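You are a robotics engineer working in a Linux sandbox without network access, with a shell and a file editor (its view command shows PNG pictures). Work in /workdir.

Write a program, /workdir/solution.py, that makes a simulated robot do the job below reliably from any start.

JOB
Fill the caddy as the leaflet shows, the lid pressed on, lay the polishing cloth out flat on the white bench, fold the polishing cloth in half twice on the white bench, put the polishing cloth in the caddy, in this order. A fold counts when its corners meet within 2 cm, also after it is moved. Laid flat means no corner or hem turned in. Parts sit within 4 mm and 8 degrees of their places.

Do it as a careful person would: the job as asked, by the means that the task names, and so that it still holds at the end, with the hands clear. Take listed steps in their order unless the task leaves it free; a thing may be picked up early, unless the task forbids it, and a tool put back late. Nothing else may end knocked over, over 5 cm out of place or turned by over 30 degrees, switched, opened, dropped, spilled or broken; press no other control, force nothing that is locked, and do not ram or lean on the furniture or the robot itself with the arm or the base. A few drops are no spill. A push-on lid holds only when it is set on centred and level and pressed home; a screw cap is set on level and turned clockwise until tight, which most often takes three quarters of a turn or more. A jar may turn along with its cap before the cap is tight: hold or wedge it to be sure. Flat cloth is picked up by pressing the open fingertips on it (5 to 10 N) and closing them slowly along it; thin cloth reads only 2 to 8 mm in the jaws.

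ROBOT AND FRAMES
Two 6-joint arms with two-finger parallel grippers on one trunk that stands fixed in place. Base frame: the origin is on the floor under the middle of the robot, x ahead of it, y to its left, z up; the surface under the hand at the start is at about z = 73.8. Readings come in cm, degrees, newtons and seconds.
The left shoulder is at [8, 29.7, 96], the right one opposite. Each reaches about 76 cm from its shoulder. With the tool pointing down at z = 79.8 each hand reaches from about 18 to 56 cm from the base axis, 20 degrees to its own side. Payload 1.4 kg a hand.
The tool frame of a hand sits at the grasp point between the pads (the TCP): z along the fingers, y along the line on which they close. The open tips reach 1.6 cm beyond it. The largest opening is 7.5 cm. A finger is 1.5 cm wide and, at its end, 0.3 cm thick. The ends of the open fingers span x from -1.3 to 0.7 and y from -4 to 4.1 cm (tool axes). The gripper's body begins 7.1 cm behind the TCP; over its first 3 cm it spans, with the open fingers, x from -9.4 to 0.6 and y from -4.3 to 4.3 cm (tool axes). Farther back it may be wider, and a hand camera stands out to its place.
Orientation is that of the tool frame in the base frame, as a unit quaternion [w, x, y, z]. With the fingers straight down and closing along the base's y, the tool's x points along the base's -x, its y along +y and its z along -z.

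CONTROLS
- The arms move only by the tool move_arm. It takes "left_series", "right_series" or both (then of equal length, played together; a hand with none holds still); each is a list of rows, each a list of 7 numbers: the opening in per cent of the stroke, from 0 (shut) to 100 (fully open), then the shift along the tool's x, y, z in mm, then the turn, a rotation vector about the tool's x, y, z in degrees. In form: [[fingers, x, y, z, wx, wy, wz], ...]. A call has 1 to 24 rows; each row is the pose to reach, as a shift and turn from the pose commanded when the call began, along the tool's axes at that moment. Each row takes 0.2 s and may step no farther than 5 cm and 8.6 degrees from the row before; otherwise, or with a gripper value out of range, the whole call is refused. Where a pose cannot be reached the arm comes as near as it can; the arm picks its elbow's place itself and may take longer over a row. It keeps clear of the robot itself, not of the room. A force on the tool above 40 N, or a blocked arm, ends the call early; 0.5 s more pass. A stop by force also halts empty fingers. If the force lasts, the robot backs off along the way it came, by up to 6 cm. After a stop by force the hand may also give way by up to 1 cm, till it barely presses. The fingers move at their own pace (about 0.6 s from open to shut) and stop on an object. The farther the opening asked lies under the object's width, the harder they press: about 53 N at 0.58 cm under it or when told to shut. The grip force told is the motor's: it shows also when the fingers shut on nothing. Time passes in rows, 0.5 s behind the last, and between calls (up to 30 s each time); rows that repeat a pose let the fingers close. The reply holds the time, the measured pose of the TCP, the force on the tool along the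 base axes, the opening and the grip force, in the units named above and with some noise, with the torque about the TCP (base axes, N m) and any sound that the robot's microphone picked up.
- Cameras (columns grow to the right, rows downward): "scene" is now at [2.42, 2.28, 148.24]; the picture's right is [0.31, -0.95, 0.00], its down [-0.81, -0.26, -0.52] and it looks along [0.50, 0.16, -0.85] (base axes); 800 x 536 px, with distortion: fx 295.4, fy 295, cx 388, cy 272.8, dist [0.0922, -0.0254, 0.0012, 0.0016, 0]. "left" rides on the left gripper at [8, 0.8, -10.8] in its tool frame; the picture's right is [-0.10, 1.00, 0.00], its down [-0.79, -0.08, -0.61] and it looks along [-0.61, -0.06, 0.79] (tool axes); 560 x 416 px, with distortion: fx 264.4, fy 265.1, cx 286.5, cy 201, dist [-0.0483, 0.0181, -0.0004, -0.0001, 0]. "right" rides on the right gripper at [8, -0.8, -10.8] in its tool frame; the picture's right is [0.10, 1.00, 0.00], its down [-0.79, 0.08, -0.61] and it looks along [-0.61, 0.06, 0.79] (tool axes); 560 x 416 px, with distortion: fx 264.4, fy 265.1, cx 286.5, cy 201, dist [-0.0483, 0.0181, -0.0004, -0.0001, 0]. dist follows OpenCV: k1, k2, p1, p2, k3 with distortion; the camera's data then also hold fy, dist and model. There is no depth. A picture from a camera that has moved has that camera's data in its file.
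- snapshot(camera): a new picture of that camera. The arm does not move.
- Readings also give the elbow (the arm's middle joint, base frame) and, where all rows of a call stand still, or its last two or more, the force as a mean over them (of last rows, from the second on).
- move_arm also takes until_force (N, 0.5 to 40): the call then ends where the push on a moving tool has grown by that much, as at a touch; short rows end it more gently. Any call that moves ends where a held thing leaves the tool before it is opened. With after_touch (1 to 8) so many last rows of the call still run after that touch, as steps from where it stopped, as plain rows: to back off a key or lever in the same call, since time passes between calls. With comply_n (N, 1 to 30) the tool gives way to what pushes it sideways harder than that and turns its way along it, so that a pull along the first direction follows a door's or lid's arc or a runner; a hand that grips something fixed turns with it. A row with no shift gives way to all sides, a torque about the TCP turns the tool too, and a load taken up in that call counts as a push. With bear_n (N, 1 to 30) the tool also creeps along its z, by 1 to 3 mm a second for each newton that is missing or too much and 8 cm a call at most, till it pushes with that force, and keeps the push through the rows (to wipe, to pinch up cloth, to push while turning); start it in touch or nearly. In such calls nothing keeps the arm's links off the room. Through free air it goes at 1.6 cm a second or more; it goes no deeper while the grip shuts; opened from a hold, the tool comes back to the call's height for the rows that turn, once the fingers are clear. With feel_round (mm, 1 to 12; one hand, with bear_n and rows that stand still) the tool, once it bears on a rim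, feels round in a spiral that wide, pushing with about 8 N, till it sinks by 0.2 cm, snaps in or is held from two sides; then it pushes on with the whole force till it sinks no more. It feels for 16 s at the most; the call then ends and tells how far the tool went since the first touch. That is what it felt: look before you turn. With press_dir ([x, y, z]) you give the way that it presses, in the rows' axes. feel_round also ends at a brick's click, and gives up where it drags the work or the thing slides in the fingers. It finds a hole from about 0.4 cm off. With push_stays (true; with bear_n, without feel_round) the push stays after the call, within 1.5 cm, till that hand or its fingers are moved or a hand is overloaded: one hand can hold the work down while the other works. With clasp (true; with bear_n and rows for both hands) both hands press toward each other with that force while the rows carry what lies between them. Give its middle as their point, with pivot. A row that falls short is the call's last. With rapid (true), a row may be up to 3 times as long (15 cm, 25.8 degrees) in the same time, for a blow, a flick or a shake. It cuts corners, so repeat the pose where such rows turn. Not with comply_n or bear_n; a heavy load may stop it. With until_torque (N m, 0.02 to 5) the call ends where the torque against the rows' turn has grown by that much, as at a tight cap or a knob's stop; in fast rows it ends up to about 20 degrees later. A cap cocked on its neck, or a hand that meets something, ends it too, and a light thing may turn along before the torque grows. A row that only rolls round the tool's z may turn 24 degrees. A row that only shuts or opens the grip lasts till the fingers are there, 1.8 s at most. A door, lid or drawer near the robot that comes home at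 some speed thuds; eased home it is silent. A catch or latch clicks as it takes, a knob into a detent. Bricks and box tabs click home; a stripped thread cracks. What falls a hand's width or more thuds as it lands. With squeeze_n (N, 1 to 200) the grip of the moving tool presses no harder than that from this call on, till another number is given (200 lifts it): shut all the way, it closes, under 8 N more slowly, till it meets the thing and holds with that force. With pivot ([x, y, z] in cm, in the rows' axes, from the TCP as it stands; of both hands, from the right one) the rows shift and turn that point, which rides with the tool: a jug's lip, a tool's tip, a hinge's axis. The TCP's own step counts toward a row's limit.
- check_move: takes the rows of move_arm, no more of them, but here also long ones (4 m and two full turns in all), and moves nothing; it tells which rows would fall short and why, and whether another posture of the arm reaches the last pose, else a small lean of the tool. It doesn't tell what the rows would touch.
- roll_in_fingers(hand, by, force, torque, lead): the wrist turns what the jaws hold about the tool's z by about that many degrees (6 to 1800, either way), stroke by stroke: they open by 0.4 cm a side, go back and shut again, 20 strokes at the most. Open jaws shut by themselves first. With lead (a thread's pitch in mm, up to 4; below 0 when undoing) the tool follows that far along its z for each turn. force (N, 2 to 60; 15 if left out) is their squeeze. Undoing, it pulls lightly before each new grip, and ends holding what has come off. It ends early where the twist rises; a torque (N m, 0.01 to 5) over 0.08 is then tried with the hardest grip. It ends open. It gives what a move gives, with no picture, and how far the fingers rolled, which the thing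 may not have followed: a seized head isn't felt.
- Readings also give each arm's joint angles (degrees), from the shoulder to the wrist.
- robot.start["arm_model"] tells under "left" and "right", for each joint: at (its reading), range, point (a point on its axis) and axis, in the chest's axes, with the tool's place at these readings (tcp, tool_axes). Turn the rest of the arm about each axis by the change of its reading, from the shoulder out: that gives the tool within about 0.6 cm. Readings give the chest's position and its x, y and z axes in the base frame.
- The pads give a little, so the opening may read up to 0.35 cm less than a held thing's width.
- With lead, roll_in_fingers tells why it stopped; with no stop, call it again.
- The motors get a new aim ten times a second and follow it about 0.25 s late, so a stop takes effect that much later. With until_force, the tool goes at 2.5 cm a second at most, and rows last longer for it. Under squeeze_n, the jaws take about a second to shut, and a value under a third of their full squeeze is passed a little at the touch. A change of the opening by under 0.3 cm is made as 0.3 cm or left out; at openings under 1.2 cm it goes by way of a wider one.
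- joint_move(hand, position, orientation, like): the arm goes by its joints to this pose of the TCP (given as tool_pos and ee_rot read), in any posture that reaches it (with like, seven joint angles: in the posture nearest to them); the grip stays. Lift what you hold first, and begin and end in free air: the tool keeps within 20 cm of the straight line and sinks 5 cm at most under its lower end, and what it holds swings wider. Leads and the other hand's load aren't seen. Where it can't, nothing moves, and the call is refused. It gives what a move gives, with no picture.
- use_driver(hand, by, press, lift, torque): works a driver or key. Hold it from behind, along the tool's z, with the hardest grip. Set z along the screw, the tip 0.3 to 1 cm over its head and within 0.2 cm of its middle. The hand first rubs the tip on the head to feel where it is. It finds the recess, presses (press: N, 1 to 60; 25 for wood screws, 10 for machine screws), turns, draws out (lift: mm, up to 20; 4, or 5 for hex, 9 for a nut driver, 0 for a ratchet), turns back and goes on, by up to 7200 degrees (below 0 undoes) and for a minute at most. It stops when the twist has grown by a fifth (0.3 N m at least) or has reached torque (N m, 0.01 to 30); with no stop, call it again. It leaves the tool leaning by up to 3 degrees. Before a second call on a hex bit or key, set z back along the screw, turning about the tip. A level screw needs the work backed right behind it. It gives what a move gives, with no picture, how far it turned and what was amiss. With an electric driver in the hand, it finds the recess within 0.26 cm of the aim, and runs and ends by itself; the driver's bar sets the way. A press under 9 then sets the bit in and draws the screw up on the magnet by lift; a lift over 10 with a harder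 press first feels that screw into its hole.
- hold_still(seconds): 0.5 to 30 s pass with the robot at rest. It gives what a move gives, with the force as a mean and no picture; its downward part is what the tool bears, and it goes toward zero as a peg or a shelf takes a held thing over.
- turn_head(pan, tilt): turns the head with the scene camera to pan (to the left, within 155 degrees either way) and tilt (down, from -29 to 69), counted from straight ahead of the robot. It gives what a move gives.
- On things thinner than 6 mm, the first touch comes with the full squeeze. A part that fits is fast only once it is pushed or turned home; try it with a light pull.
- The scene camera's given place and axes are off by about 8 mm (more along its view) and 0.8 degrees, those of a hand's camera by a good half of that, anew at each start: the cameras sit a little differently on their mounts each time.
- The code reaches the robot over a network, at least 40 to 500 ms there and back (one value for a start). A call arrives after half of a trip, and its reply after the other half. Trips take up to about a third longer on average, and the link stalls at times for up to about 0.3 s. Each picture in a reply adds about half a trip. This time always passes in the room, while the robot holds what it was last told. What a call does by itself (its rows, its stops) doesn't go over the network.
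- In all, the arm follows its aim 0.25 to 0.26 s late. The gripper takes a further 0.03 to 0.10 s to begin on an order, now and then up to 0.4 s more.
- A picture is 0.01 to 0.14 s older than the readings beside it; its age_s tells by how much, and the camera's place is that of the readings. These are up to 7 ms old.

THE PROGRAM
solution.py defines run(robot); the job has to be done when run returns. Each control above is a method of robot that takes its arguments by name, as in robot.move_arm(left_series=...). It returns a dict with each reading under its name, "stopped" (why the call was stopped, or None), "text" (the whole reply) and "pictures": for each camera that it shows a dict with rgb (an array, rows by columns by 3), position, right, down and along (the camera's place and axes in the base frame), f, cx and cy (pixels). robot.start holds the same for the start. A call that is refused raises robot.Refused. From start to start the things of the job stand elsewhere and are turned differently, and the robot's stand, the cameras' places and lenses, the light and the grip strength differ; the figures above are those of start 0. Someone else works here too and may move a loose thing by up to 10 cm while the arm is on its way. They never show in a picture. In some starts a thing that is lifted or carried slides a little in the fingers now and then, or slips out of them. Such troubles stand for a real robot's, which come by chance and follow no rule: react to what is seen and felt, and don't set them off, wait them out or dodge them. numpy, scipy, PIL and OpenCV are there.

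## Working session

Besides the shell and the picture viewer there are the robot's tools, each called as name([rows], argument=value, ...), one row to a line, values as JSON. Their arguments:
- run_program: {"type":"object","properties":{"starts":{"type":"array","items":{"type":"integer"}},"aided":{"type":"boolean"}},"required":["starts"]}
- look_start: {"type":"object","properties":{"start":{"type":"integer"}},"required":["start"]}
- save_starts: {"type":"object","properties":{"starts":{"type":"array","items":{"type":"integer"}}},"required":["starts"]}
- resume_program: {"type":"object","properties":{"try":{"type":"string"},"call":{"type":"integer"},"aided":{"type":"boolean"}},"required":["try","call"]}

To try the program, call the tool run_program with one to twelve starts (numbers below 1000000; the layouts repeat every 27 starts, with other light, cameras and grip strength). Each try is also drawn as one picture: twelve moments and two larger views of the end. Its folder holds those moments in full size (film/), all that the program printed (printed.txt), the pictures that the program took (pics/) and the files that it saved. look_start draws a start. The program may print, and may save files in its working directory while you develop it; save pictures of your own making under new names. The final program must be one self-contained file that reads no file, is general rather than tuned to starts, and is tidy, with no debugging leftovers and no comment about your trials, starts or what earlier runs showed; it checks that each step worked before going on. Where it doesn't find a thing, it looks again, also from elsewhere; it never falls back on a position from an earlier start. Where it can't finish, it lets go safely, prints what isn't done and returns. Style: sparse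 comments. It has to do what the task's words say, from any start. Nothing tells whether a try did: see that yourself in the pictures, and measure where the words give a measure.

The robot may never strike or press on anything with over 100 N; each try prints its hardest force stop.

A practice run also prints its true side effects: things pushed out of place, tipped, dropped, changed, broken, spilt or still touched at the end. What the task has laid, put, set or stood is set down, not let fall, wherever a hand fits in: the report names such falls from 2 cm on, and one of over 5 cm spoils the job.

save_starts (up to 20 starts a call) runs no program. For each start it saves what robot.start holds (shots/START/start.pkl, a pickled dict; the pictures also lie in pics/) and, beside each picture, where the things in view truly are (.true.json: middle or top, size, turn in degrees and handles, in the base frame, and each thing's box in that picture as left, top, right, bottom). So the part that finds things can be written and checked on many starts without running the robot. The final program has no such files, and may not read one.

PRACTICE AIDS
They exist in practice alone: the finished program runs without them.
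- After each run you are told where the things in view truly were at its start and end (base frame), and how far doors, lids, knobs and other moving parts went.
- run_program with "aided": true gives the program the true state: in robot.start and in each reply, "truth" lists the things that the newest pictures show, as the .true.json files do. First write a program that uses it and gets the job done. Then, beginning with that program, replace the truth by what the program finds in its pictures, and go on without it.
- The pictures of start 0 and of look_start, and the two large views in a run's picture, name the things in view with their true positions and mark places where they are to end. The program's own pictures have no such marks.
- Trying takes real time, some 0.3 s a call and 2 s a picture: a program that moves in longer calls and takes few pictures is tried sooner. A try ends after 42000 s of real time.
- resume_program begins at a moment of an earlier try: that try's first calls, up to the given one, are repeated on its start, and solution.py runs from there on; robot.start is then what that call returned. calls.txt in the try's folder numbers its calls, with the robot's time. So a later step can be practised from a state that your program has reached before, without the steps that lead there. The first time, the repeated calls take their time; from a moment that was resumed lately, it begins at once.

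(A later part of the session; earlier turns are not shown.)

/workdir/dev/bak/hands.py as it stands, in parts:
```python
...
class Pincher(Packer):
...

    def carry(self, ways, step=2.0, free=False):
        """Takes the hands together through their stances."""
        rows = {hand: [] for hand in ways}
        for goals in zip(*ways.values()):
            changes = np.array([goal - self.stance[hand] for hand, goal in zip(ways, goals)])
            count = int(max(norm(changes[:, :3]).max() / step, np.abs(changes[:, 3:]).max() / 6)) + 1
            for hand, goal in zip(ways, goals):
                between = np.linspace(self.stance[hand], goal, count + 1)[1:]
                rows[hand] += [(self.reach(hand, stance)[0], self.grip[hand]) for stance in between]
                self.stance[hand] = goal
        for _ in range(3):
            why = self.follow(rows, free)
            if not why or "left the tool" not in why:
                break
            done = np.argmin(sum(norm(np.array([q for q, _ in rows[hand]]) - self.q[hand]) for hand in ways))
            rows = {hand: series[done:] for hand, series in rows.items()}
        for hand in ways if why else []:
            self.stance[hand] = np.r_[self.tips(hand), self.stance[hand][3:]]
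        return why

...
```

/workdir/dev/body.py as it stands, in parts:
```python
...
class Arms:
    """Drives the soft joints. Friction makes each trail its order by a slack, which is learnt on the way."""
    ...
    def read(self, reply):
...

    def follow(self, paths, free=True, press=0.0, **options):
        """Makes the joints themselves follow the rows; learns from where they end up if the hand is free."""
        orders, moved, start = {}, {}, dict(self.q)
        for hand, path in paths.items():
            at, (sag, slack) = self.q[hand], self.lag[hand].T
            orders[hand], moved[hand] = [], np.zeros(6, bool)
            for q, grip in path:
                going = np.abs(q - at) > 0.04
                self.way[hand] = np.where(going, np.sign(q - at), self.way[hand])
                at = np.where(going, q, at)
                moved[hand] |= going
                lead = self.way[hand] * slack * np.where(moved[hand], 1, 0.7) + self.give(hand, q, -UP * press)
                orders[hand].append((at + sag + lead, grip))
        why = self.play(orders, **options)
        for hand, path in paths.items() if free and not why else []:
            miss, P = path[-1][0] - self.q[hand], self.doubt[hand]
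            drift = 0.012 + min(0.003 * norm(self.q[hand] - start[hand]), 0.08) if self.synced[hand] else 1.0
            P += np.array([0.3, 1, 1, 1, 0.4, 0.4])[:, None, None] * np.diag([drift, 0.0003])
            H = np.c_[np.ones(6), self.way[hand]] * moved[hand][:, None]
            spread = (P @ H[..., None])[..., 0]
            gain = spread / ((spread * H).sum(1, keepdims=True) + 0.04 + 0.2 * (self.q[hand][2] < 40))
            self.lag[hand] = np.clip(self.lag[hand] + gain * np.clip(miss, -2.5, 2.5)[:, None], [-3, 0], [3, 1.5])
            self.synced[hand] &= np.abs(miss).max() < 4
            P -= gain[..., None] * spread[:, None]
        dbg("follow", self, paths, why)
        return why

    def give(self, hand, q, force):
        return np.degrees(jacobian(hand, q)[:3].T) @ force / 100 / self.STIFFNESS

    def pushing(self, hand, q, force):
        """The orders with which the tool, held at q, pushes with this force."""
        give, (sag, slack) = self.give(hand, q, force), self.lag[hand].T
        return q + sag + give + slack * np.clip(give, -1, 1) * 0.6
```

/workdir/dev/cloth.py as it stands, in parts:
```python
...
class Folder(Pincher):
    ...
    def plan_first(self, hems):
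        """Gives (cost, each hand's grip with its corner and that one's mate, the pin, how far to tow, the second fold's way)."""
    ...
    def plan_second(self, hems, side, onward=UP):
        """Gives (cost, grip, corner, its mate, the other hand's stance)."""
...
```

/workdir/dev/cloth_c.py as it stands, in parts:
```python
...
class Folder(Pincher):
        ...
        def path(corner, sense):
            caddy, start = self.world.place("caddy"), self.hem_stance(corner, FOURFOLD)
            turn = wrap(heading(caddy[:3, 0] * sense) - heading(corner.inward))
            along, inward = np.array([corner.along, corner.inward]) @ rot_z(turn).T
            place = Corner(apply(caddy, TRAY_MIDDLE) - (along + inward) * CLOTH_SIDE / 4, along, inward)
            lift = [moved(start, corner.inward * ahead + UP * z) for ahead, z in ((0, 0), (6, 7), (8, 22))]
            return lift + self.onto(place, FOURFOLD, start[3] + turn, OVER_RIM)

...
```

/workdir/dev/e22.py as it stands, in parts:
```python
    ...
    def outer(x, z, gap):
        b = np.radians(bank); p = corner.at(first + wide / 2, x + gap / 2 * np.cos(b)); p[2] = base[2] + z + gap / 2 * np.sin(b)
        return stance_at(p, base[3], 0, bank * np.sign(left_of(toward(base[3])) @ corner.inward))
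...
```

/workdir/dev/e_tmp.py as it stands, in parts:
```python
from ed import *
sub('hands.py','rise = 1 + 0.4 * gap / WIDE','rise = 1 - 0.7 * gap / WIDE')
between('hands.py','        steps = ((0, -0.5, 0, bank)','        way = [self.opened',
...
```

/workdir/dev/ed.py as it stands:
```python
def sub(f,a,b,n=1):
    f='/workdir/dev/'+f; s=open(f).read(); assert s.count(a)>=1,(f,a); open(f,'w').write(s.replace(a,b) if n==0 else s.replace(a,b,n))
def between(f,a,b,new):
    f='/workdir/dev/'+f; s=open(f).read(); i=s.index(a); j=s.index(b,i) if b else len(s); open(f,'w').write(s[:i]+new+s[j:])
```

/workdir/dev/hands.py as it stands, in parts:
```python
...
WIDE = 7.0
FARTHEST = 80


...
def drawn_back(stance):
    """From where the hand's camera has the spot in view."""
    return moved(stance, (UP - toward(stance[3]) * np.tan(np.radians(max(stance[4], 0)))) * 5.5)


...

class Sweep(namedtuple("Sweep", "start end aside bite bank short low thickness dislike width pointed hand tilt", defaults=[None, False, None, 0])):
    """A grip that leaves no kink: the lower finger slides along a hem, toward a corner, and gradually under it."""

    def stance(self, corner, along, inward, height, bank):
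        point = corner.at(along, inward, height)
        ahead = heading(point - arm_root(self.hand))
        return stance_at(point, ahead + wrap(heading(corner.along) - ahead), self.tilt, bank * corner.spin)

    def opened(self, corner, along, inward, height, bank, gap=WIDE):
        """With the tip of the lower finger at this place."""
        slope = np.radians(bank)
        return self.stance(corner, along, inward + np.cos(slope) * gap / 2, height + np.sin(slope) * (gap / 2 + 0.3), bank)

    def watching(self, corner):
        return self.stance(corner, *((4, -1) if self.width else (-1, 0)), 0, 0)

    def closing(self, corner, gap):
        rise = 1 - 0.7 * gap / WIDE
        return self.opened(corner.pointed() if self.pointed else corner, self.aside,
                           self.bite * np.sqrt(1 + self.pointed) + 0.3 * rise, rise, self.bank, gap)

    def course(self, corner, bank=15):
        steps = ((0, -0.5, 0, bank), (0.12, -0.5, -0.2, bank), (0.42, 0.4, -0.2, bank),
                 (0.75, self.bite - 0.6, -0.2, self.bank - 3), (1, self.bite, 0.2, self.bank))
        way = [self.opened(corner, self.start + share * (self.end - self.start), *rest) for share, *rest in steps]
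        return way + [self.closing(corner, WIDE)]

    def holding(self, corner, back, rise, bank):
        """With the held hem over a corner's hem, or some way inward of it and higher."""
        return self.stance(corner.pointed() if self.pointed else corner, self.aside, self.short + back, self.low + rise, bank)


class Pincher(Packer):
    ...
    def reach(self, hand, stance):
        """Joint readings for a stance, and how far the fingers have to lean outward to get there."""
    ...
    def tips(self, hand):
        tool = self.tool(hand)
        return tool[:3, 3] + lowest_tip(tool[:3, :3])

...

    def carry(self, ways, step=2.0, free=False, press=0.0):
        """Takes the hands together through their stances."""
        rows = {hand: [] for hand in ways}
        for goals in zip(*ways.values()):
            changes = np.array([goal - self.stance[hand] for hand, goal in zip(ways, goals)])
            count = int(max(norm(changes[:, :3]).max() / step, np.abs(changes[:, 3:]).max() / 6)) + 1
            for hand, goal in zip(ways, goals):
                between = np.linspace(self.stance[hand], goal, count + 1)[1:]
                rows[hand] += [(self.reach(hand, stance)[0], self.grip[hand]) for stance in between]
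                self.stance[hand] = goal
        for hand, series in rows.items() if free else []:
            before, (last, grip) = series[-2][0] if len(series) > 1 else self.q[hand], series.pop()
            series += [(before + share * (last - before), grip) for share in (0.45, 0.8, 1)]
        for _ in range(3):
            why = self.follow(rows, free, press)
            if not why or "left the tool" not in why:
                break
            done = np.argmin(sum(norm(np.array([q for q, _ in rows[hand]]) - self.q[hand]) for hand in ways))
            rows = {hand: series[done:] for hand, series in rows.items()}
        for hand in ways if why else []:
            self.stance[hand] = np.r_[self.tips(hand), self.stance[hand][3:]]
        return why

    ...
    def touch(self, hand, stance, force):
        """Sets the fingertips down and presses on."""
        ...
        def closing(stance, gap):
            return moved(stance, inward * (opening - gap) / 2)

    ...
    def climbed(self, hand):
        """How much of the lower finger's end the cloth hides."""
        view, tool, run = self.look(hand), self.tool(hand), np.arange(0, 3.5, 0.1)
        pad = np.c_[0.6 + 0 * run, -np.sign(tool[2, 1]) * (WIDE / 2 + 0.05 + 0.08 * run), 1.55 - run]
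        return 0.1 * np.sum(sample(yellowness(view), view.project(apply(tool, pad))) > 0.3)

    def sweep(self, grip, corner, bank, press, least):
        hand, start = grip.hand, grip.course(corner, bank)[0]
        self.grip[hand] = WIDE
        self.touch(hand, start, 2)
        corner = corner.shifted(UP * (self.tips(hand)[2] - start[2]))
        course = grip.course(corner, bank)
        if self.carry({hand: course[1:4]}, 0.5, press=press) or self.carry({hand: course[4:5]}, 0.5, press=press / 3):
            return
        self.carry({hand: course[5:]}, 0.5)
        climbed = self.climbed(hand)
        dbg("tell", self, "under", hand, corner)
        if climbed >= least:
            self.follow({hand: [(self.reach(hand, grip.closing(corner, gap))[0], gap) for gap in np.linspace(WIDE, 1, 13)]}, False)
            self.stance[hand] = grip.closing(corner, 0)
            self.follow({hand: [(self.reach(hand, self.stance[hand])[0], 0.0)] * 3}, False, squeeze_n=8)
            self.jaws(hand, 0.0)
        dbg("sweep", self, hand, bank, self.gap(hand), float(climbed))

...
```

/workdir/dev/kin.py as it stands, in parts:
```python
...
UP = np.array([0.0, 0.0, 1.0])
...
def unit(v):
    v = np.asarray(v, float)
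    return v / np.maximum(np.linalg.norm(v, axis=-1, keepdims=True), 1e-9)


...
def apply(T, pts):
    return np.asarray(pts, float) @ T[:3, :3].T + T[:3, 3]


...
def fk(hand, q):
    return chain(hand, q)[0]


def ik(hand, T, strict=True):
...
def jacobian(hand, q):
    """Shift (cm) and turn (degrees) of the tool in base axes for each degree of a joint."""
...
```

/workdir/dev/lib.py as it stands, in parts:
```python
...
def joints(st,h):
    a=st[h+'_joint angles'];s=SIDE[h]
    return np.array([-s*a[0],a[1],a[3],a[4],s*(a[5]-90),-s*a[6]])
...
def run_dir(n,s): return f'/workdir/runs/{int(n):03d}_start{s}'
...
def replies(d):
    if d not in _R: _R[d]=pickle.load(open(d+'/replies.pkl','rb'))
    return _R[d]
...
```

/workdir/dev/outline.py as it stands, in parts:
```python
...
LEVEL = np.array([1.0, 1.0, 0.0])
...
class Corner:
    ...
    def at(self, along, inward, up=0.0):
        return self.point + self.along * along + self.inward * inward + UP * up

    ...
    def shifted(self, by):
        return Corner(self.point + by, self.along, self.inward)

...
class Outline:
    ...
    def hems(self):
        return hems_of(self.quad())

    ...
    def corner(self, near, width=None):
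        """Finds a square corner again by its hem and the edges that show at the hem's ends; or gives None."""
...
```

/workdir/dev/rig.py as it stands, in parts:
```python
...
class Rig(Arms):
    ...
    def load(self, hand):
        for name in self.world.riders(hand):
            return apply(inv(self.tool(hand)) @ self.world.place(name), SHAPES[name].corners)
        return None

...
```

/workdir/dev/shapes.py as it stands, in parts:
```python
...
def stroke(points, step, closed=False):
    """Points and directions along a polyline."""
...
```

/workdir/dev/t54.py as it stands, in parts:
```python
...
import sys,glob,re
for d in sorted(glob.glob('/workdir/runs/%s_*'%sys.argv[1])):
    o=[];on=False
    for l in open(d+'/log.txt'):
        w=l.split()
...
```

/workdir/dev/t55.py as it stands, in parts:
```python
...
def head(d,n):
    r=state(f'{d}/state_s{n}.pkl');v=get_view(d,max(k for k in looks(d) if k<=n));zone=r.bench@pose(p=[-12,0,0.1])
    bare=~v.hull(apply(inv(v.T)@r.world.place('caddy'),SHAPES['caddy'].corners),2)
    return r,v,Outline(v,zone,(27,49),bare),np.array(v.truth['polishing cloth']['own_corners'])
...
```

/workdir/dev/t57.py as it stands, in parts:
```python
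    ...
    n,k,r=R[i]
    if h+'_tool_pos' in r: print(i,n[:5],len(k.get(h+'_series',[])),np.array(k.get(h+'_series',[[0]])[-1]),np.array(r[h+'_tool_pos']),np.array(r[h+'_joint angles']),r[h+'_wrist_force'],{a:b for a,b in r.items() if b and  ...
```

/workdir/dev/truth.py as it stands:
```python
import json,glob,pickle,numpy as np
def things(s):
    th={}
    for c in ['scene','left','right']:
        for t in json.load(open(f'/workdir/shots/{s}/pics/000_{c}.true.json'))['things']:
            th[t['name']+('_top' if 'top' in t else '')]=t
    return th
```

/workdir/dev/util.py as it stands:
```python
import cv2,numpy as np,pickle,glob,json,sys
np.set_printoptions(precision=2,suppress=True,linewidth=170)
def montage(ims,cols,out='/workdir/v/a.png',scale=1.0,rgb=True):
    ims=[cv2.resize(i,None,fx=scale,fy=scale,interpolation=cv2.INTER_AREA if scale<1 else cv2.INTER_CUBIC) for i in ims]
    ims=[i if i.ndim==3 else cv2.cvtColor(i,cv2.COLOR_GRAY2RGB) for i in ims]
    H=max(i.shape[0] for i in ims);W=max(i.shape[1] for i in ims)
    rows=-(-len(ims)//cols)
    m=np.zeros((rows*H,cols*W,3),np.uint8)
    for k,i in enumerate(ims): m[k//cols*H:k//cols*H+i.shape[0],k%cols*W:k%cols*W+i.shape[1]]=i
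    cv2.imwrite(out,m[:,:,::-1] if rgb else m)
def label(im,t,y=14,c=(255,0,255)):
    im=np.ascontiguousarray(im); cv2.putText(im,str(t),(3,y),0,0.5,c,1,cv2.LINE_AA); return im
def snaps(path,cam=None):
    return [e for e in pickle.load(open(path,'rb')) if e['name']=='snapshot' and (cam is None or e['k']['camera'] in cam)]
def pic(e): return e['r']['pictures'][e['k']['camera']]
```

```bash
cd /workdir/dev && cat > t58.py <<'E'
# per sweep: force and lag after each stroke, compliance, outcome
from lib import *
import re
np.set_printoptions(precision=1,suppress=True,linewidth=220)
for run in sys.argv[1:]:
  for d in sorted(glob.glob('/workdir/runs/%s_*'%run)):
    R=pickle.load(open(d+'/replies.pkl','rb'));L=open(d+'/log.txt').read().splitlines()
    for i,l in enumerate(L):
        if ' under ' not in l: continue
        n=int(l.split()[0]);h={'l':'left','r':'right'}[l.split()[3]];sw=next(x for x in L[i:] if ' sweep ' in x).split()[-3:]
        b=abs(int(re.search(r' b (-?\d+)',l)[1]))
        k=n-3
        while len(R[k][1].get(h+'_series',[]))<12 or len(R[k+1][1].get(h+'_series',[]))>8: k-=1
        q=joints(R[k-1][2],h);J=np.degrees(jacobian(h,q)[:3]);T=fk(h,q);tip=apply(T,[0.6,-np.sign(T[2,1])*3.5,1.55])-T[:3,3];J=J+np.cross(jacobian(h,q)[3:].T,tip).T
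        C=np.radians(J@np.diag(1/Arms.STIFFNESS)@J.T/100);inw=unit(T[:3,1]*np.sign(T[2,1])*LEVEL);al=unit(T[:3,0]*LEVEL);A=np.array([al,inw,UP]);C=A@C@A.T
        print(d[-3:],n,h[0],'SDT'[(36,42,45).index(b)],*sw,'Czz %.2f za %.2f zi %.2f'%(C[2,2],C[2,0],C[2,1]),*[(A@R[j][2][h+'_wrist_force']).round().astype(int) for j in (k-1,k,k+1)],re.search(r'tip (\[.*?\])',l)[1])
E
python t58.py 127 | grep -v '^173 6' | sed 's/  */ /g; s/\[ /[/g'
```

```text
171 299 l S 15 0.20 1.30 Czz 0.25 za -0.05 zi 0.28 [1 -2 6] [-10 -7 10] [-1 -1 3] [2.8 4.5 2.2]
171 314 r S 15 0.20 1.20 Czz 0.39 za -0.31 zi 0.13 [0 0 3] [-5 1 0] [-7 0 -5] [3.1 4.8 2.5]
171 354 l D 15 0.20 1.20 Czz 0.45 za -0.36 zi -0.04 [0 -1 2] [-4 -1 0] [-6 -2 -2] [10.0 4.9 3.2]
171 370 l D 9 0.24 1.00 Czz 0.45 za -0.37 zi -0.06 [2 0 3] [4 3 5] [-4 -1 -1] [10.0 4.9 2.7]
171 387 l D 20 0.29 1.60 Czz 0.47 za -0.34 zi -0.07 [3 1 3] [2 3 3] [-7 -4 -2] [9.8 4.9 2.4]
171 428 r T 15 0.59 2.40 Czz 0.35 za -0.21 zi 0.16 [-1 1 1] [-5 0 2] [-4 1 -2] [4.3 4.2 2.7]
173 369 l S 15 6.97 0.00 Czz 0.16 za -0.03 zi 0.22 [-1 0 1] [-6 -3 13] [-1 2 1] [3.0 4.7 2.3]
173 383 l S 9 0.25 1.50 Czz 0.16 za -0.02 zi 0.18 [1 -1 2] [-6 -2 11] [-3 -1 6] [3.2 4.7 2.4]
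173 399 r S 15 6.97 0.20 Czz 0.42 za -0.34 zi 0.10 [1 0 5] [-6 1 0] [-4 1 -3] [2.9 4.7 2.2]
173 411 r S 9 6.99 0.00 Czz 0.42 za -0.34 zi 0.08 [-2 2 3] [-7 1 -1] [-7 1 -4] [2.9 4.6 2.3]
173 423 r S 20 6.99 0.00 Czz 0.43 za -0.33 zi 0.10 [1 0 3] [-6 1 -1] [-5 0 -2] [2.9 4.6 2.3]
173 435 r S 12 0.24 0.00 Czz 0.43 za -0.35 zi 0.09 [1 0 3] [-4 1 0] [-6 1 -1] [2.9 4.6 2.2]
173 476 r D 15 0.18 1.50 Czz 0.30 za -0.13 zi 0.19 [0 -1 5] [-5 2 -2] [-2 1 1] [9.7 4.7 2.4]
173 492 r D 9 0.20 1.80 Czz 0.30 za -0.12 zi 0.16 [-1 1 4] [-3 0 0] [-3 0 3] [9.7 4.8 2.5]
173 508 r D 20 0.29 1.40 Czz 0.34 za -0.16 zi 0.18 [1 -1 3] [-5 0 1] [-9 3 -3] [9.9 4.8 2.5]
173 549 r T 15 0.35 2.10 Czz 0.58 za -0.34 zi 0.14 [2 0 4] [-6 1 -1] [-8 1 -4] [4.3 4.3 2.6]
173 565 r T 9 0.34 2.40 Czz 0.57 za -0.34 zi 0.13 [4 -2 4] [-7 0 0] [-6 1 -2] [4.3 4.3 2.6]
173 581 r T 20 0.34 2.10 Czz 0.59 za -0.35 zi 0.15 [5 -2 3] [-4 0 2] [-4 0 -1] [4.4 4.3 2.6]
173 597 r T 12 0.35 2.20 Czz 0.57 za -0.34 zi 0.13 [1 0 4] [-7 1 0] [-6 -1 -1] [4.5 4.4 2.6]
174 349 l S 15 6.95 0.00 Czz 0.17 za 0.01 zi 0.25 [1 2 2] [-7 -7 20] [-9 -7 15] [7.3 3.3 2.1]
174 361 l S 9 6.95 0.00 Czz 0.16 za 0.01 zi 0.21 [0 -2 2] [-7 -7 23] [-10 -9 14] [7.9 3.1 2.1]
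174 373 l S 20 0.22 0.70 Czz 0.19 za 0.02 zi 0.29 [1 -3 4] [-7 -6 18] [-8 -6 11] [6.3 3.6 2.1]
174 387 r S 15 6.95 0.10 Czz 0.56 za -0.33 zi 0.14 [2 1 2] [-8 3 -1] [-7 1 -2] [3.1 4.6 2.6]
174 400 r S 9 7.02 0.40 Czz 0.55 za -0.32 zi 0.12 [0 1 3] [-11 3 -3] [0 0 -1] [2.9 4.5 2.5]
174 412 r S 20 0.22 0.40 Czz 0.57 za -0.33 zi 0.15 [1 -1 3] [-7 3 -2] [-6 2 -2] [3.0 4.4 2.6]
174 452 l D 15 0.29 1.00 Czz 0.34 za -0.24 zi -0.07 [4 2 3] [5 4 2] [-8 -5 -3] [10.0 4.8 2.8]
174 492 r T 15 0.47 3.30 Czz 0.45 za -0.22 zi 0.16 [3 -1 4] [-7 3 -1] [-2 0 0] [4.2 4.4 2.9]
177 334 l S 15 6.96 0.00 Czz 0.16 za 0.00 zi 0.24 [1 0 4] [-9 -9 23] [-12 -7 16] [9.7 2.4 1.6]
177 346 l S 9 6.96 0.00 Czz 0.16 za -0.00 zi 0.20 [0 -2 2] [-8 -4 11] [-11 -7 11] [8.4 2.9 1.7]
177 358 l S 20 0.20 1.60 Czz 0.18 za 0.01 zi 0.28 [1 1 1] [-3 -4 15] [-3 0 3] [2.7 5.1 2.8]
177 373 r S 15 0.20 1.20 Czz 0.47 za -0.35 zi 0.10 [-3 1 4] [-5 1 1] [-6 1 -2] [2.8 4.8 2.7]
177 413 l D 15 7.04 0.70 Czz 0.32 za -0.23 zi -0.05 [2 0 2] [7 2 6] [-4 -2 -3] [10.0 4.6 2.7]
177 427 l D 9 7.04 0.30 Czz 0.32 za -0.24 zi -0.06 [1 0 2] [2 2 2] [-7 -5 -2] [10.0 4.6 2.5]
177 440 l D 20 0.20 0.70 Czz 0.32 za -0.22 zi -0.02 [1 0 3] [2 2 1] [-3 -1 -2] [9.9 4.6 2.4]
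177 455 l D 12 0.20 0.30 Czz 0.32 za -0.24 zi -0.06 [0 -1 2] [5 4 2] [-8 -6 -4] [9.9 4.7 2.8]
177 484 l D 15 7.00 0.50 Czz 0.33 za -0.23 zi -0.05 [0 0 2] [5 4 3] [-1 1 -2] [9.9 4.7 2.7]
177 497 l D 9 0.28 0.80 Czz 0.33 za -0.24 zi -0.07 [3 0 3] [5 4 5] [-5 -2 -2] [9.8 4.7 2.3]
177 538 r T 15 0.48 2.90 Czz 0.42 za -0.23 zi 0.18 [0 -1 3] [-9 3 -3] [-5 0 -1] [4.3 4.6 3.0]
178 297 l S 15 0.20 1.70 Czz 0.14 za -0.06 zi 0.24 [0 0 1] [-7 -1 4] [0 3 -4] [2.5 4.8 2.5]
178 311 r S 15 0.20 1.60 Czz 0.46 za -0.30 zi 0.20 [1 -2 4] [-6 2 -1] [-4 1 -2] [3.0 4.6 2.8]
178 352 l D 15 0.27 1.60 Czz 0.28 za -0.33 zi -0.02 [1 1 3] [-3 -1 1] [-3 0 -3] [9.7 5.0 2.7]
178 406 r T 15 0.54 2.70 Czz 0.43 za -0.17 zi 0.14 [-1 2 2] [-6 1 1] [-3 1 -1] [4.4 4.3 2.9]
181 840 l S 15 6.89 0.70 Czz 0.16 za -0.04 zi 0.23 [0 0 2] [-9 -7 13] [0 1 2] [2.9 4.4 2.1]
181 854 l S 9 0.00 0.70 Czz 0.15 za -0.04 zi 0.18 [0 -1 4] [-9 -6 15] [-1 0 0] [2.7 4.5 1.9]
181 869 l S 20 0.00 0.60 Czz 0.17 za -0.04 zi 0.26 [1 0 2] [-3 -1 6] [-1 3 -2] [2.7 4.5 2.3]
181 885 l S 12 0.00 0.60 Czz 0.15 za -0.04 zi 0.21 [0 -1 2] [-8 -4 12] [0 0 0] [2.9 4.5 2.2]
181 918 r S 15 7.03 0.00 Czz 0.40 za -0.27 zi 0.11 [1 0 3] [-6 1 0] [-7 0 -4] [2.5 4.6 1.9]
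181 931 r S 9 0.21 1.40 Czz 0.38 za -0.26 zi 0.12 [4 -1 5] [-7 1 1] [-6 0 -1] [2.9 4.6 2.0]
181 948 l S 15 7.00 0.00 Czz 0.15 za -0.07 zi 0.22 [0 -1 4] [-4 -3 12] [-1 1 0] [2.5 4.5 1.9]
181 961 l S 9 7.00 0.50 Czz 0.15 za -0.08 zi 0.19 [0 0 1] [-2 -1 5] [0 2 -3] [2.8 4.8 2.5]
181 975 l S 20 0.21 1.30 Czz 0.17 za -0.07 zi 0.26 [0 -1 6] [-5 -3 8] [0 1 -1] [2.8 4.6 1.8]
181 1018 l D 15 0.28 1.50 Czz 0.36 za -0.33 zi 0.01 [1 -1 4] [-4 -1 2] [-6 -2 -3] [9.8 4.8 2.5]
181 1060 r T 15 0.49 2.60 Czz 0.37 za -0.27 zi 0.14 [3 -1 5] [-7 1 -2] [-4 0 0] [4.0 4.1 2.0]
182 328 l S 15 7.14 0.00 Czz 0.17 za -0.01 zi 0.26 [0 -1 7] [-7 -9 24] [-7 -6 15] [6.4 3.5 2.4]
182 340 l S 9 6.95 0.00 Czz 0.15 za -0.00 zi 0.22 [0 0 5] [-5 -11 27] [-9 -7 16] [7.3 3.3 2.3]
182 352 l S 20 6.95 0.00 Czz 0.19 za -0.00 zi 0.29 [0 -3 6] [-7 -6 18] [-2 -2 7] [3.7 4.0 2.5]
182 364 l S 12 0.00 0.00 Czz 0.16 za -0.00 zi 0.24 [0 -1 4] [-7 -8 20] [-6 -5 13] [5.6 3.5 2.4]
182 451 r S 15 0.23 1.20 Czz 0.40 za -0.24 zi 0.12 [-5 2 4] [-8 3 -3] [0 0 0] [2.8 4.5 2.4]
182 465 l S 15 7.03 0.10 Czz 0.19 za -0.03 zi 0.27 [-1 -1 3] [-4 0 4] [-1 0 0] [3.0 4.7 2.7]
182 477 l S 9 7.03 0.00 Czz 0.18 za -0.04 zi 0.23 [0 2 4] [-3 1 5] [-1 0 1] [3.0 4.4 2.6]
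182 489 l S 20 7.03 0.00 Czz 0.22 za -0.02 zi 0.31 [1 1 4] [-3 -2 12] [0 2 -3] [3.0 4.6 2.7]
182 501 l S 12 0.19 0.00 Czz 0.19 za -0.04 zi 0.25 [0 0 4] [-5 0 7] [-1 2 -4] [2.9 4.6 2.6]
182 540 l D 15 0.27 1.30 Czz 0.38 za -0.35 zi -0.04 [0 0 1] [4 3 2] [-5 -1 -2] [10.1 4.8 3.0]
182 580 r T 15 0.46 2.80 Czz 0.44 za -0.24 zi 0.06 [-2 1 4] [-9 -1 0] [-6 0 -2] [4.4 4.5 3.2]
183 345 l S 15 6.97 0.00 Czz 0.17 za 0.07 zi 0.25 [0 -1 2] [-6 -4 21] [-13 -11 16] [7.6 2.7 1.8]
183 358 l S 9 6.97 0.00 Czz 0.16 za 0.06 zi 0.20 [-2 -1 0] [-7 -3 16] [-13 -7 13] [8.1 2.5 1.8]
183 370 l S 20 6.97 0.00 Czz 0.19 za 0.09 zi 0.28 [0 1 1] [-10 -2 19] [-13 -6 14] [8.8 2.5 1.7]
183 382 l S 12 0.00 0.00 Czz 0.17 za 0.07 zi 0.22 [0 -2 1] [-7 -2 13] [-11 -5 13] [8.5 2.6 1.7]
183 489 r S 15 7.04 0.30 Czz 0.46 za -0.25 zi 0.13 [0 0 4] [-4 1 -1] [-6 2 -3] [2.7 4.7 2.8]
183 501 r S 9 0.20 1.30 Czz 0.46 za -0.25 zi 0.12 [-7 3 6] [-10 2 -1] [-7 2 -2] [2.6 4.8 2.7]
183 516 l S 15 6.97 0.50 Czz 0.15 za -0.02 zi 0.24 [0 1 2] [-6 -3 10] [-1 0 3] [2.8 4.7 2.5]
183 528 l S 9 0.20 0.70 Czz 0.14 za -0.04 zi 0.20 [0 -1 1] [-5 -1 9] [-1 2 -5] [2.9 4.6 2.5]
183 568 l D 15 0.31 1.50 Czz 0.27 za -0.23 zi -0.03 [1 1 3] [5 2 4] [-4 -2 -2] [10.1 4.9 2.9]
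183 609 r T 15 0.44 3.30 Czz 0.42 za -0.16 zi 0.14 [6 -3 4] [-8 1 0] [-4 0 0] [4.4 4.2 2.9]
186 314 l S 15 7.02 0.70 Czz 0.17 za 0.00 zi 0.26 [-1 0 2] [0 1 -3] [-2 -3 3] [2.7 4.6 2.2]
186 326 l S 9 0.20 0.70 Czz 0.16 za 0.01 zi 0.21 [0 -1 1] [-5 -1 8] [-3 -3 3] [2.9 4.5 2.5]
186 340 r S 15 0.20 1.50 Czz 0.49 za -0.36 zi 0.07 [5 0 3] [-7 0 0] [-6 -1 -2] [2.7 4.7 2.2]
186 382 l D 15 6.97 0.80 Czz 0.32 za -0.24 zi -0.06 [-1 0 1] [-2 -1 0] [-5 -2 -2] [9.8 5.1 2.9]
186 397 l D 9 0.29 1.00 Czz 0.33 za -0.24 zi -0.10 [2 0 4] [3 2 8] [-5 -2 -3] [9.9 4.8 2.5]
186 430 r T 15 0.52 3.50 Czz 0.58 za -0.33 zi -0.18 [5 3 5] [9 11 4] [-9 -8 -1] [4.2 4.7 2.4]
```

```bash
cd /workdir/dev && cat > t59.py <<'E'
# quasi-static model of a sweep: normal force and lag along the course
from lib import *
import lib
from t55 import head
np.set_printoptions(precision=1,suppress=True,linewidth=250)
K=Arms.STIFFNESS
class Sim:
    def __init__(s,r,h,q,seed):
        g=np.random.default_rng(seed);s.h=h;s.q=q.copy();s.o=r.order[h].copy();s.sag=r.lag[h][:,0]+g.normal(0,.15,6)*(seed>0);s.f=K*r.lag[h][:,1]*(1+g.normal(0,.15,6)*(seed>0))
        s.F=np.zeros(3);s.mu=1.1;s.log=[];s.slope=g.normal(0,.02,2)*(seed>0);s.level=r.world.level;s.p0=None
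    def tip(s,q):
        T=fk(s.h,q);p=apply(T,[0.64,-np.sign(T[2,1])*3.63,1.55]);J=jacobian(s.h,q);return p,J[:3]+np.radians(np.cross(J[3:].T,p-T[:3,3])).T
    def go(s,o):
        for x in np.linspace(s.o,o,3)[1:]:
            p,J=s.tip(s.q);G=np.degrees(J.T)/100;s.p0=p if s.p0 is None else s.p0
            gap=p[2]-s.level-(p-s.p0)[:2]@s.slope;C=J@(G/K[:,None]);F=s.F;t0=K*(x-s.sag-s.q);w=0.5/np.array([C[0,0]+C[1,1]]*2+[C[2,2]])
            for it in range(400):
                t=t0+G@F;dq=np.sign(t)*np.maximum(abs(t)-s.f,0)/K;d=J@dq;d[2]+=gap;N=F-w*d;N[2]=max(N[2],0);n=np.hypot(*N[:2])
                if n>s.mu*N[2]: N[:2]*=s.mu*N[2]/n
                done=abs(N-F).max()<2e-3;F=N
                if done: break
            s.q=s.q+dq;s.F=F
        s.o=o;p=s.tip(s.q)[0];T=fk(s.h,s.q);s.log.append(np.r_[p,F[2],np.degrees(np.arcsin(abs(T[2,1])))])
def trial(r,grip,corner,seed,*a):
    import copy
    r=copy.deepcopy(r);h=grip.hand;r.stance[h]=drawn_back(grip.watching(corner));q=r.reach(h,r.stance[h])[0];r.q[h]=q;r.order[h]=q+r.lag[h][:,0];r.synced[h]=True;S=Sim(r,h,q,seed);r.state={h+'_finger_gap':7.};marks=[]
    def play(orders,**k):
        marks.append(len(S.log))
        for o,g in orders[h]: S.go(o)
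        r.order[h]=o;r.q[h]=S.q.copy()
    r.play=play;r.climbed=lambda h:-1;W=r.world.tool;r.world.tool=fk;r.solve=lambda h,T,s=True:ik(h,T,s);touch=r.touch;at=[]
    r.touch=lambda *a:(touch(*a),at.append(len(S.log)))
    r.sweep(grip,corner,*a);X=np.array(S.log[at[0]-1:]);P=(X[:,:3]-corner.point)@np.array([corner.along,corner.inward]).T
    return np.c_[P,X[:,2]-S.level,X[:,3:]]
def cases():
    if os.path.exists('/tmp/cases.pkl'): return pickle.load(open('/tmp/cases.pkl','rb'))
    out=[]
    for s,n,m in ((183,329,551),(174,334,435),(171,283,336),(177,317,395)):
        d=run_dir(127,s);r,v,o,P=head(d,n);c,*p=r.plan_first(o.hems());out+=[('%d S%s t%d'%(s,g.hand[0],g.tilt),r,g,c) for g,c,_ in p[0]]
        r,v,o,P=head(d,m);c,*p=r.plan_second(o.hems(),r.sides[0],r.onward);out.append(('%d D%s t%d'%(s,p[0].hand[0],p[0].tilt),r,p[0],p[1]))
    pickle.dump(out,open('/tmp/cases.pkl','wb'));return out
if __name__=='__main__':
  for name,r,g,c in cases()[:int(sys.argv[1])]:
    X=trial(r,g,c,0,15,1.5,1)[:23:2];print(name)
    for k,n in enumerate('aizNb'): print(' ',n,X[:,k])
E
time python t59.py 6
```

```text
183 Sl t12
  a [11.6 11.5 11.5 11.5 11.5 11.5 11.5 11.5 11.5 11.5 11.5  8.8]
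  i [-0.6 -0.7 -0.7 -0.7 -0.7 -0.7 -0.7 -0.7 -0.7 -0.7 -0.7  0.6]
  z [ 0.1 -0.   0.   0.   0.   0.   0.   0.   0.   0.   0.   0.1]
  N [ 0.   2.8  4.9  6.5  7.9  9.7 12.9 16.8 21.  19.8 19.6 12.1]
  b [14.9 14.8 14.5 14.  13.5 15.6 20.4 25.3 30.2 31.  31.8 34.1]
183 Sr t24
  a [9.3 9.1 8.3 7.5 6.7 5.8 4.9 3.6 2.5]
  i [-0.6 -0.6 -0.5 -0.3  0.   0.3  0.7  1.4  1.7]
  z [-0.  0. -0. -0.  0.  0.  0.  0.  0.]
  N [0.6 1.1 1.1 1.1 1.1 1.1 1.1 0.3 0. ]
  b [15.  14.9 14.6 14.5 18.  25.2 32.3 34.3 35.8]
183 Dl t12
  a [11.2 11.1 10.6  9.8  8.9  8.2  7.5  6.7  5.9  4.3  3.2  3.4]
  i [-0.6 -0.6 -0.6 -0.3 -0.1  0.1  0.4  0.6  1.   1.6  1.9  2.1]
  z [ 0.   0.  -0.  -0.  -0.   0.   0.   0.   0.   0.   0.1  0.3]
  N [0.1 0.9 1.1 1.1 1.1 1.2 1.3 1.4 1.4 0.2 0.  0. ]
  b [15.  14.8 14.7 14.8 14.4 17.7 24.5 31.2 38.  40.  41.2 42. ]
174 Sl t12
  a [11.6 11.5 11.5 11.  10.3  9.9  9.9  9.9  9.9  9.9  3.   2.5]
  i [-0.6 -0.7 -0.7 -0.5 -0.3 -0.2 -0.2 -0.2 -0.2 -0.2  1.4  1.9]
  z [ 0.1 -0.   0.  -0.  -0.   0.   0.   0.   0.   0.   0.2  0.5]
  N [ 0.  10.3  3.7  4.4  4.8  6.1  8.6 12.1 17.4 14.7  0.   0. ]
  b [15.  14.7 14.5 14.2 14.1 16.4 21.2 26.  30.9 31.4 35.  36. ]
174 Sr t24
  a [9.3 9.1 8.4 7.6 6.8 6.  5.1 3.6 2.5]
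  i [-0.6 -0.7 -0.6 -0.3 -0.   0.3  0.6  1.3  1.6]
  z [-0. -0. -0. -0.  0.  0.  0.  0.  0.]
  N [0.7 1.1 1.2 1.2 1.3 1.3 1.3 0.3 0. ]
  b [14.9 15.  14.7 14.5 18.1 25.3 32.4 34.3 35.7]
174 Dl t12
  a [11.2 11.1 10.6  9.7  8.9  8.1  7.4  6.6  5.8  4.3  3.3  3.4]
  i [-0.6 -0.6 -0.6 -0.3 -0.   0.3  0.4  0.7  1.   1.6  1.9  2.1]
  z [ 0.   0.  -0.  -0.  -0.   0.   0.   0.   0.   0.   0.1  0.3]
  N [0.2 1.  1.1 1.1 1.1 1.2 1.3 1.3 1.4 0.3 0.  0. ]
  b [15.  14.8 14.7 14.7 14.7 18.  24.5 31.2 38.  40.  41.3 42. ]
real	0m9.210s
user	0m9.103s
sys	0m0.176s
```

```bash
cd /workdir/dev && for f in cloth hands body parts rig outline; do cp $f.py bak/${f}_127.py; done; grep -n "press=\|press)" *.py | egrep '^(body|rig|parts|hands|cloth)'; python - <<'E'
from ed import *
sub('body.py',"def follow(self, paths, free=True, press=0.0, **options):","def follow(self, paths, free=True, push=0.0, **options):")
sub('body.py',"""            for q, grip in path:
                going""","""            for (q, grip), force in zip(path, push * np.ones((len(path), 3))):
                going""")
sub('body.py',"self.give(hand, q, -UP * press)","self.give(hand, q, force)")
sub('hands.py',"def carry(self, ways, step=2.0, free=False, press=0.0):","def carry(self, ways, step=2.0, free=False):")
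sub('hands.py',"why = self.follow(rows, free, press)","why = self.follow(rows, free)")
between('hands.py',"    def course(self, corner, bank=15):","    def holding(",'''    def course(self, corner, bank=15, shares=(0, 0.12, 0.42, 0.75, 1)):
        way = [self.opened(corner, self.start + share * (self.end - self.start), np.interp(share, (0.05, 1), (-0.5, self.bite)),
                           np.interp(share, (0.8, 1), (0, 0.2)), np.interp(share, (0.42, 0.85), (bank, self.bank))) for share in shares]
        return way + [self.closing(corner, WIDE)]

''')
between('hands.py',"        self.touch(hand, start, 2)","        climbed = self.climbed(hand)",'''        self.touch(hand, start, 4)
        corner = corner.shifted(UP * (self.tips(hand)[2] - start[2]))
        shares = np.linspace(0, 1, 22)
        *stroke, end = grip.course(corner, bank, shares)
        push = np.outer(np.interp(shares, (0.75, 1), (press, 0)), BENCH_FRICTION * unit(0.27 * corner.inward - corner.along) - UP)
        if self.follow({hand: [(self.reach(hand, stance)[0], WIDE) for stance in stroke]}, False, push):
            return
        self.stance[hand] = stroke[-1]
        self.carry({hand: [end]}, 0.5)
''')
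sub('hands.py',"FARTHEST = 80","FARTHEST = 80\nBENCH_FRICTION = 1.1")
E
sed -n '/def course/,/def holding/p;/def sweep/,/def has_cloth/p' hands.py
cat > t60.py <<'E'
from t59 import *
for name,r,g,c in cases():
  if not any(k in name for k in sys.argv[1].split(',')): continue
  for tilt,N in eval(sys.argv[2]):
    out=[]
    for seed in range(8):
        X=trial(r,g._replace(tilt=tilt),c,seed,15,N,1);E=X[4:19];out.append('%.0f-%.0f/%.1f'%(E[:,3].min(),E[:,3].max(),E[:,2].max()))
    print(name[:6],tilt,N,*out,flush=True)
E
(python t60.py "183 Sl,174 Sr" "[(12,2),(12,4),(18,3),(24,3)]" > /tmp/a.txt &) ; python t60.py "174 Sl,171 Sl" "[(12,2),(12,4),(18,3),(24,3)]"; sleep 10; cat /tmp/a.txt
```

```text
body.py:162:    def follow(self, paths, free=True, press=0.0, **options):
body.py:173:                lead = self.way[hand] * slack * np.where(moved[hand], 1, 0.7) + self.give(hand, q, -UP * press)
hands.py:180:    def carry(self, ways, step=2.0, free=False, press=0.0):
hands.py:194:            why = self.follow(rows, free, press)
hands.py:262:        if self.carry({hand: course[1:4]}, 0.5, press=press) or self.carry({hand: course[4:5]}, 0.5, press=press / 3):
    def course(self, corner, bank=15, shares=(0, 0.12, 0.42, 0.75, 1)):
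        way = [self.opened(corner, self.start + share * (self.end - self.start), np.interp(share, (0.05, 1), (-0.5, self.bite)),
                           np.interp(share, (0.8, 1), (0, 0.2)), np.interp(share, (0.42, 0.85), (bank, self.bank))) for share in shares]
        return way + [self.closing(corner, WIDE)]

    def holding(self, corner, back, rise, bank):
    def sweep(self, grip, corner, bank, press, least):
        hand, start = grip.hand, grip.course(corner, bank)[0]
        self.grip[hand] = WIDE
        self.touch(hand, start, 4)
        corner = corner.shifted(UP * (self.tips(hand)[2] - start[2]))
        shares = np.linspace(0, 1, 22)
        *stroke, end = grip.course(corner, bank, shares)
        push = np.outer(np.interp(shares, (0.75, 1), (press, 0)), BENCH_FRICTION * unit(0.27 * corner.inward - corner.along) - UP)
        if self.follow({hand: [(self.reach(hand, stance)[0], WIDE) for stance in stroke]}, False, push):
            return
        self.stance[hand] = stroke[-1]
        self.carry({hand: [end]}, 0.5)
        climbed = self.climbed(hand)
        dbg("tell", self, "under", hand, corner)
        if climbed >= least:
            self.follow({hand: [(self.reach(hand, grip.closing(corner, gap))[0], gap) for gap in np.linspace(WIDE, 1, 13)]}, False)
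            self.stance[hand] = grip.closing(corner, 0)
            self.follow({hand: [(self.reach(hand, self.stance[hand])[0], 0.0)] * 3}, False, squeeze_n=8)
            self.jaws(hand, 0.0)
        dbg("sweep", self, hand, bank, self.gap(hand), float(climbed))

    def has_cloth(self, hand):
174 Sl 12 2 3-22/0.0 2-22/0.0 2-15/0.2 2-10/0.2 3-21/-0.1 8-24/-0.4 4-24/-0.1 2-16/0.2
174 Sl 12 4 5-25/0.0 5-25/0.0 5-17/0.2 4-14/0.2 6-26/-0.1 10-27/-0.4 7-28/-0.1 4-19/0.2
174 Sl 18 3 3-9/0.0 1-9/0.0 3-11/0.2 1-7/0.2 4-10/-0.0 7-14/-0.4 3-12/-0.1 3-10/0.2
174 Sl 24 3 2-6/0.0 1-5/0.1 1-5/0.3 2-4/0.2 4-7/-0.1 5-7/-0.2 3-7/0.0 1-6/0.2
171 Sl 12 2 2-4/0.0 2-4/0.1 2-9/0.2 1-3/0.2 2-4/-0.1 2-4/-0.3 2-11/-0.1 0-7/0.3
171 Sl 12 4 4-11/0.0 4-11/0.1 4-12/0.2 4-9/0.2 0-8/-0.0 0-8/-0.2 5-13/-0.1 4-12/0.2
171 Sl 18 3 3-4/0.0 3-4/0.1 3-4/0.2 2-4/0.2 4-5/-0.1 2-5/-0.3 3-5/-0.1 3-5/0.2
171 Sl 24 3 3-4/0.0 3-4/0.1 3-4/0.2 3-3/0.2 4-5/-0.1 4-5/-0.3 3-5/-0.1 3-4/0.3
183 Sl 12 2 4-22/0.0 2-22/0.2 3-23/0.2 1-18/0.2 4-21/-0.1 6-22/-0.2 3-23/0.1 1-23/0.2
183 Sl 12 4 6-24/0.0 5-25/0.2 5-26/0.2 5-22/0.2 7-25/-0.1 8-24/-0.2 6-26/0.1 4-25/0.2
183 Sl 18 3 4-13/0.0 3-14/0.2 3-15/0.2 3-12/0.2 5-14/-0.1 6-15/-0.2 4-14/0.0 3-14/0.2
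183 Sl 24 3 1-7/0.1 0-6/0.2 1-7/0.3 0-5/0.3 4-8/-0.1 5-9/-0.2 3-9/0.1 2-8/0.3
174 Sr 12 2 1-2/0.0 1-2/0.0 2-2/-0.1 2-2/-0.1 1-2/0.1 1-2/0.5 2-2/0.1 2-2/-0.1
174 Sr 12 4 3-4/0.0 3-4/0.0 3-4/-0.1 3-4/-0.1 3-4/0.1 3-4/0.5 3-4/0.1 3-4/-0.2
174 Sr 18 3 2-3/0.0 2-3/0.0 3-3/-0.1 3-3/-0.1 2-3/0.1 2-3/0.5 3-3/0.1 3-3/-0.2
174 Sr 24 3 2-3/0.0 2-3/0.0 3-3/-0.1 2-3/-0.1 2-3/0.1 2-3/0.5 3-3/0.2 3-3/-0.2
```

```bash
cd /workdir/dev && python - <<'E'
from ed import *
sub('hands.py',"np.interp(share, (0.8, 1), (0, 0.2)), np.interp(share, (0.42, 0.85), (bank, self.bank))","np.interp(share, (0.75, 1), (0, 0.2)), np.interp(share, (0.45, 0.95), (bank, self.bank))")
sub('hands.py',"BENCH_FRICTION * unit(0.27 * corner.inward - corner.along) - UP)","drag_at(corner))")
sub('hands.py',"class Sweep(",'''def drag_at(corner):
    """The force with which a fingertip sweeps toward a corner, for each newton that it presses."""
    return BENCH_FRICTION * unit(0.27 * corner.inward - corner.along) - UP


class Sweep(''')
sub('hands.py',"    def sweep(self",'''    def wedging(self, grip, corner):
        """Near 1, the drag bends the arm down as much as the bench bends it up, and the fingertip jams."""
        q = self.reach(grip.hand, grip.course(corner)[3])[0]
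        rise = jacobian(grip.hand, q)[2]
        return 1 + (rise @ self.give(grip.hand, q, drag_at(corner))) / (rise @ self.give(grip.hand, q, UP))

    def sweep(self''')
sub('t60.py',"print(name[:6],tilt,N,","print(name[:6],tilt,N,'w%.2f'%r.wedging(g._replace(tilt=tilt),c),")
sub('t60.py',"'%.0f-%.0f/%.1f'%(E[:,3].min(),E[:,3].max(),E[:,2].max())","'%.0f-%.0f'%(E[:12,3].min(),E[:,3].max())")
E
(python t60.py "183 Sl,174 Sr,177 Sl" "[(6,3),(12,3),(18,3),(24,3)]" > /tmp/a.txt &) ; python t60.py "174 Sl,171 Sl,183 D" "[(6,3),(12,3),(18,3),(24,3)]"; sleep 15; cat /tmp/a.txt; ls c*.py; cat c7.py; cat c20.py 2>/dev/null | head -40
```

```text
183 Dl 6 3 w-0.52 3-3 3-3 3-3 3-3 3-3 3-3 3-3 3-3
183 Dl 12 3 w-0.67 3-3 3-3 3-3 3-3 3-3 3-3 3-3 3-3
183 Dl 18 3 w-0.80 3-3 3-3 3-3 3-3 3-3 3-3 3-3 3-3
183 Dl 24 3 w-0.90 3-3 3-3 3-3 3-3 3-3 3-3 3-3 3-3
174 Sl 6 3 w0.50 3-15 3-15 3-15 2-15 5-19 10-28 4-17 0-15
174 Sl 12 3 w0.50 3-11 3-11 3-11 2-11 5-13 9-18 4-13 3-12
174 Sl 18 3 w0.48 4-7 3-8 3-8 3-4 4-8 7-11 5-10 3-8
174 Sl 24 3 w0.45 3-5 3-5 3-5 3-3 4-6 5-7 3-6 3-5
171 Sl 6 3 w0.24 0-8 0-8 0-8 0-8 0-9 0-15 0-11 0-8
171 Sl 12 3 w0.25 3-4 3-4 3-4 3-4 4-5 4-6 4-6 3-5
171 Sl 18 3 w0.24 3-4 3-4 3-4 3-3 4-5 4-5 3-5 3-4
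171 Sl 24 3 w0.24 3-4 3-4 3-4 3-3 4-4 4-5 3-5 3-4
183 Sl 6 3 w0.68 0-13 5-27 0-12 0-13 7-29 10-32 0-14 0-14
183 Sl 12 3 w0.68 0-10 0-10 0-10 2-10 3-12 7-18 0-11 2-11
183 Sl 18 3 w0.65 4-9 0-7 0-7 2-8 4-10 6-12 4-10 3-8
183 Sl 24 3 w0.61 3-6 3-5 3-5 3-4 4-7 5-8 3-7 3-6
174 Sr 6 3 w-0.31 3-3 3-3 3-3 3-3 3-3 2-3 3-3 3-3
174 Sr 12 3 w-0.37 3-3 3-3 3-3 3-3 3-3 3-3 3-3 3-3
174 Sr 18 3 w-0.43 3-3 3-3 3-3 3-3 3-3 3-3 3-3 3-3
174 Sr 24 3 w-0.47 3-3 3-3 3-3 3-3 3-3 3-3 3-3 3-3
177 Sl 6 3 w0.49 4-16 4-16 4-17 3-12 5-17 10-27 5-19 4-17
177 Sl 12 3 w0.49 4-11 3-10 3-13 3-8 5-12 6-15 5-14 3-13
177 Sl 18 3 w0.48 4-6 3-6 3-6 3-4 4-8 5-8 3-8 3-7
177 Sl 24 3 w0.45 3-4 3-4 3-4 3-3 4-6 4-6 3-6 3-5
c1.py
c2.py
c20.py
c21.py
c22.py
c3.py
c4.py
c5.py
c6.py
c7.py
cal1.py
cal2.py
cal3.py
cal3b.py
cal4.py
cal5.py
cdbg.py
cdbg_old.py
cloth.py
cloth_b.py
cloth_c.py
cloth_mid.py
cloth_old.py
cloth_pinch.py

def run(robot):
    rig = restore(Folder, robot); sides = rig.sides
    for _ in range(6):
        outline = rig.see_cloth()
        if sides and outline.flaw(sides) > 2.5: break
        try:
            if len(sides) == 2:
                if rig.stow(outline): break
            elif sides: rig.fold_again(outline)
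            else: rig.fold_once(outline)
        except Slip as slip:
            dbg("slip", rig, slip); rig.put_down()
    rig.park(); dbg("end", rig)
MAXN = 7; DOWN = 1; LIMIT = 1500

def run(robot):
    rig = restore(Folder, robot); rig.sides = []
    outline = rig.see_cloth()
    cost, holds, tow = rig.plan_first(outline.hems())
    holds = [list(h) for h in holds]
    for grip, corner, _ in holds: rig.hover(grip.hand, grip.watching(corner), WIDE)
    for hold, other in (holds[::-1], holds):
        pin = other[0].stance(other[1], 2, 5, 0, 0); rig.touch(other[0].hand, pin, 4)
        for press, bank, end, t0, t1, run0 in TRIALS[hold[0].hand]:
            grip, corner, _ = hold; hand = grip.hand
            corner = hold[1] = rig.find_corner(grip, corner) or corner
            steps = ((0, -0.4, 0, bank), (0.15, -0.3, -0.2, bank), (0.4, 0.4, -0.2, bank), (0.7, 1.1, -0.2, end), (1, 2.0, 0.2, end))
            way = [grip._replace(tilt=t0 + min(1, 1.4 * k) * (t1 - t0)).opened(corner, run0 + k * (2.3 - run0), *s) for k, *s in steps]
            leans = [rig.reach(hand, s)[1] for s in way]; room = rig.room(hand, [rig.reach(hand, s)[0] for s in way], WIDE, skip=['cloth'])
            if max(leans) > 6 or room.min() < 0.3: say('TRIAL skip', leans, room); continue
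            rig.grip[hand] = WIDE; rig.touch(hand, way[0], 2)
            dz = rig.tips(hand)[2] - way[0][2]; way = [moved(s, UP * dz) for s in way]
            if rig.carry({hand: way[1:4]}, 0.5, press=press): raise KeyError('stuck')
            A = np.array([corner.along, corner.inward, UP]); e1 = A @ (rig.tips(hand) - way[3][:3])
            rig.carry({hand: way[4:]}, 0.5, press=press / 3)
            e2 = A @ (rig.tips(hand) - way[4][:3])
            v = rig.look(hand); T = rig.tool(hand)
            tips = apply(T, np.array([[0.6, s * 3.5, 1.5] for s in (1, -1)])); u = v.project(tips[np.argmin(tips[:, 2])]).astype(int)
            im = np.pad(v.rgb, ((90, 90), (90, 90), (0, 0)))[u[1] + 20:u[1] + 160, u[0] + 20:u[0] + 160].copy()
            cv2.putText(im, '%s b%d>%d t%d>%d' % (hand[0], bank, end, t0, t1), (2, 135), 0, 0.45, (255, 0, 255), 1)
            cv2.imwrite('w%03d.jpg' % _D.calls, im[:, :, ::-1])
            say('TRIAL', hand[0], press, bank, end, t0, t1, run0, 'lean', max(leans), _fmt(room), 'dz %.2f' % dz, _fmt(e1), _fmt(e2))
            rig.carry({hand: [moved(way[4], -corner.inward * 2.5 + UP * 0.8), drawn_back(grip.watching(corner))]}); rig.sync(hand)
        rig.carry({other[0].hand: [moved(pin, UP * 3), drawn_back(other[0].watching(other[1]))]})
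TRIALS = dict(right=[(2, 42, 42, 0, 0, 2.4), (2, 42, 42, 12, 0, 8), (2, 32, 42, 12, 0, 8), (2, 20, 42, 12, 0, 8), (2, 20, 42, 24, 0, 9), (2, 20, 32, 12, 0, 8)], left=[(1.5, 42, 42, 0, 0, 2.4), (1.5, 42, 42, 12, 0, 8), (1.5, 32, 32, 12, 0, 8), (1.5, 20, 32, 12, 0, 8)])
MAXN = 7; LIMIT = 1800
```

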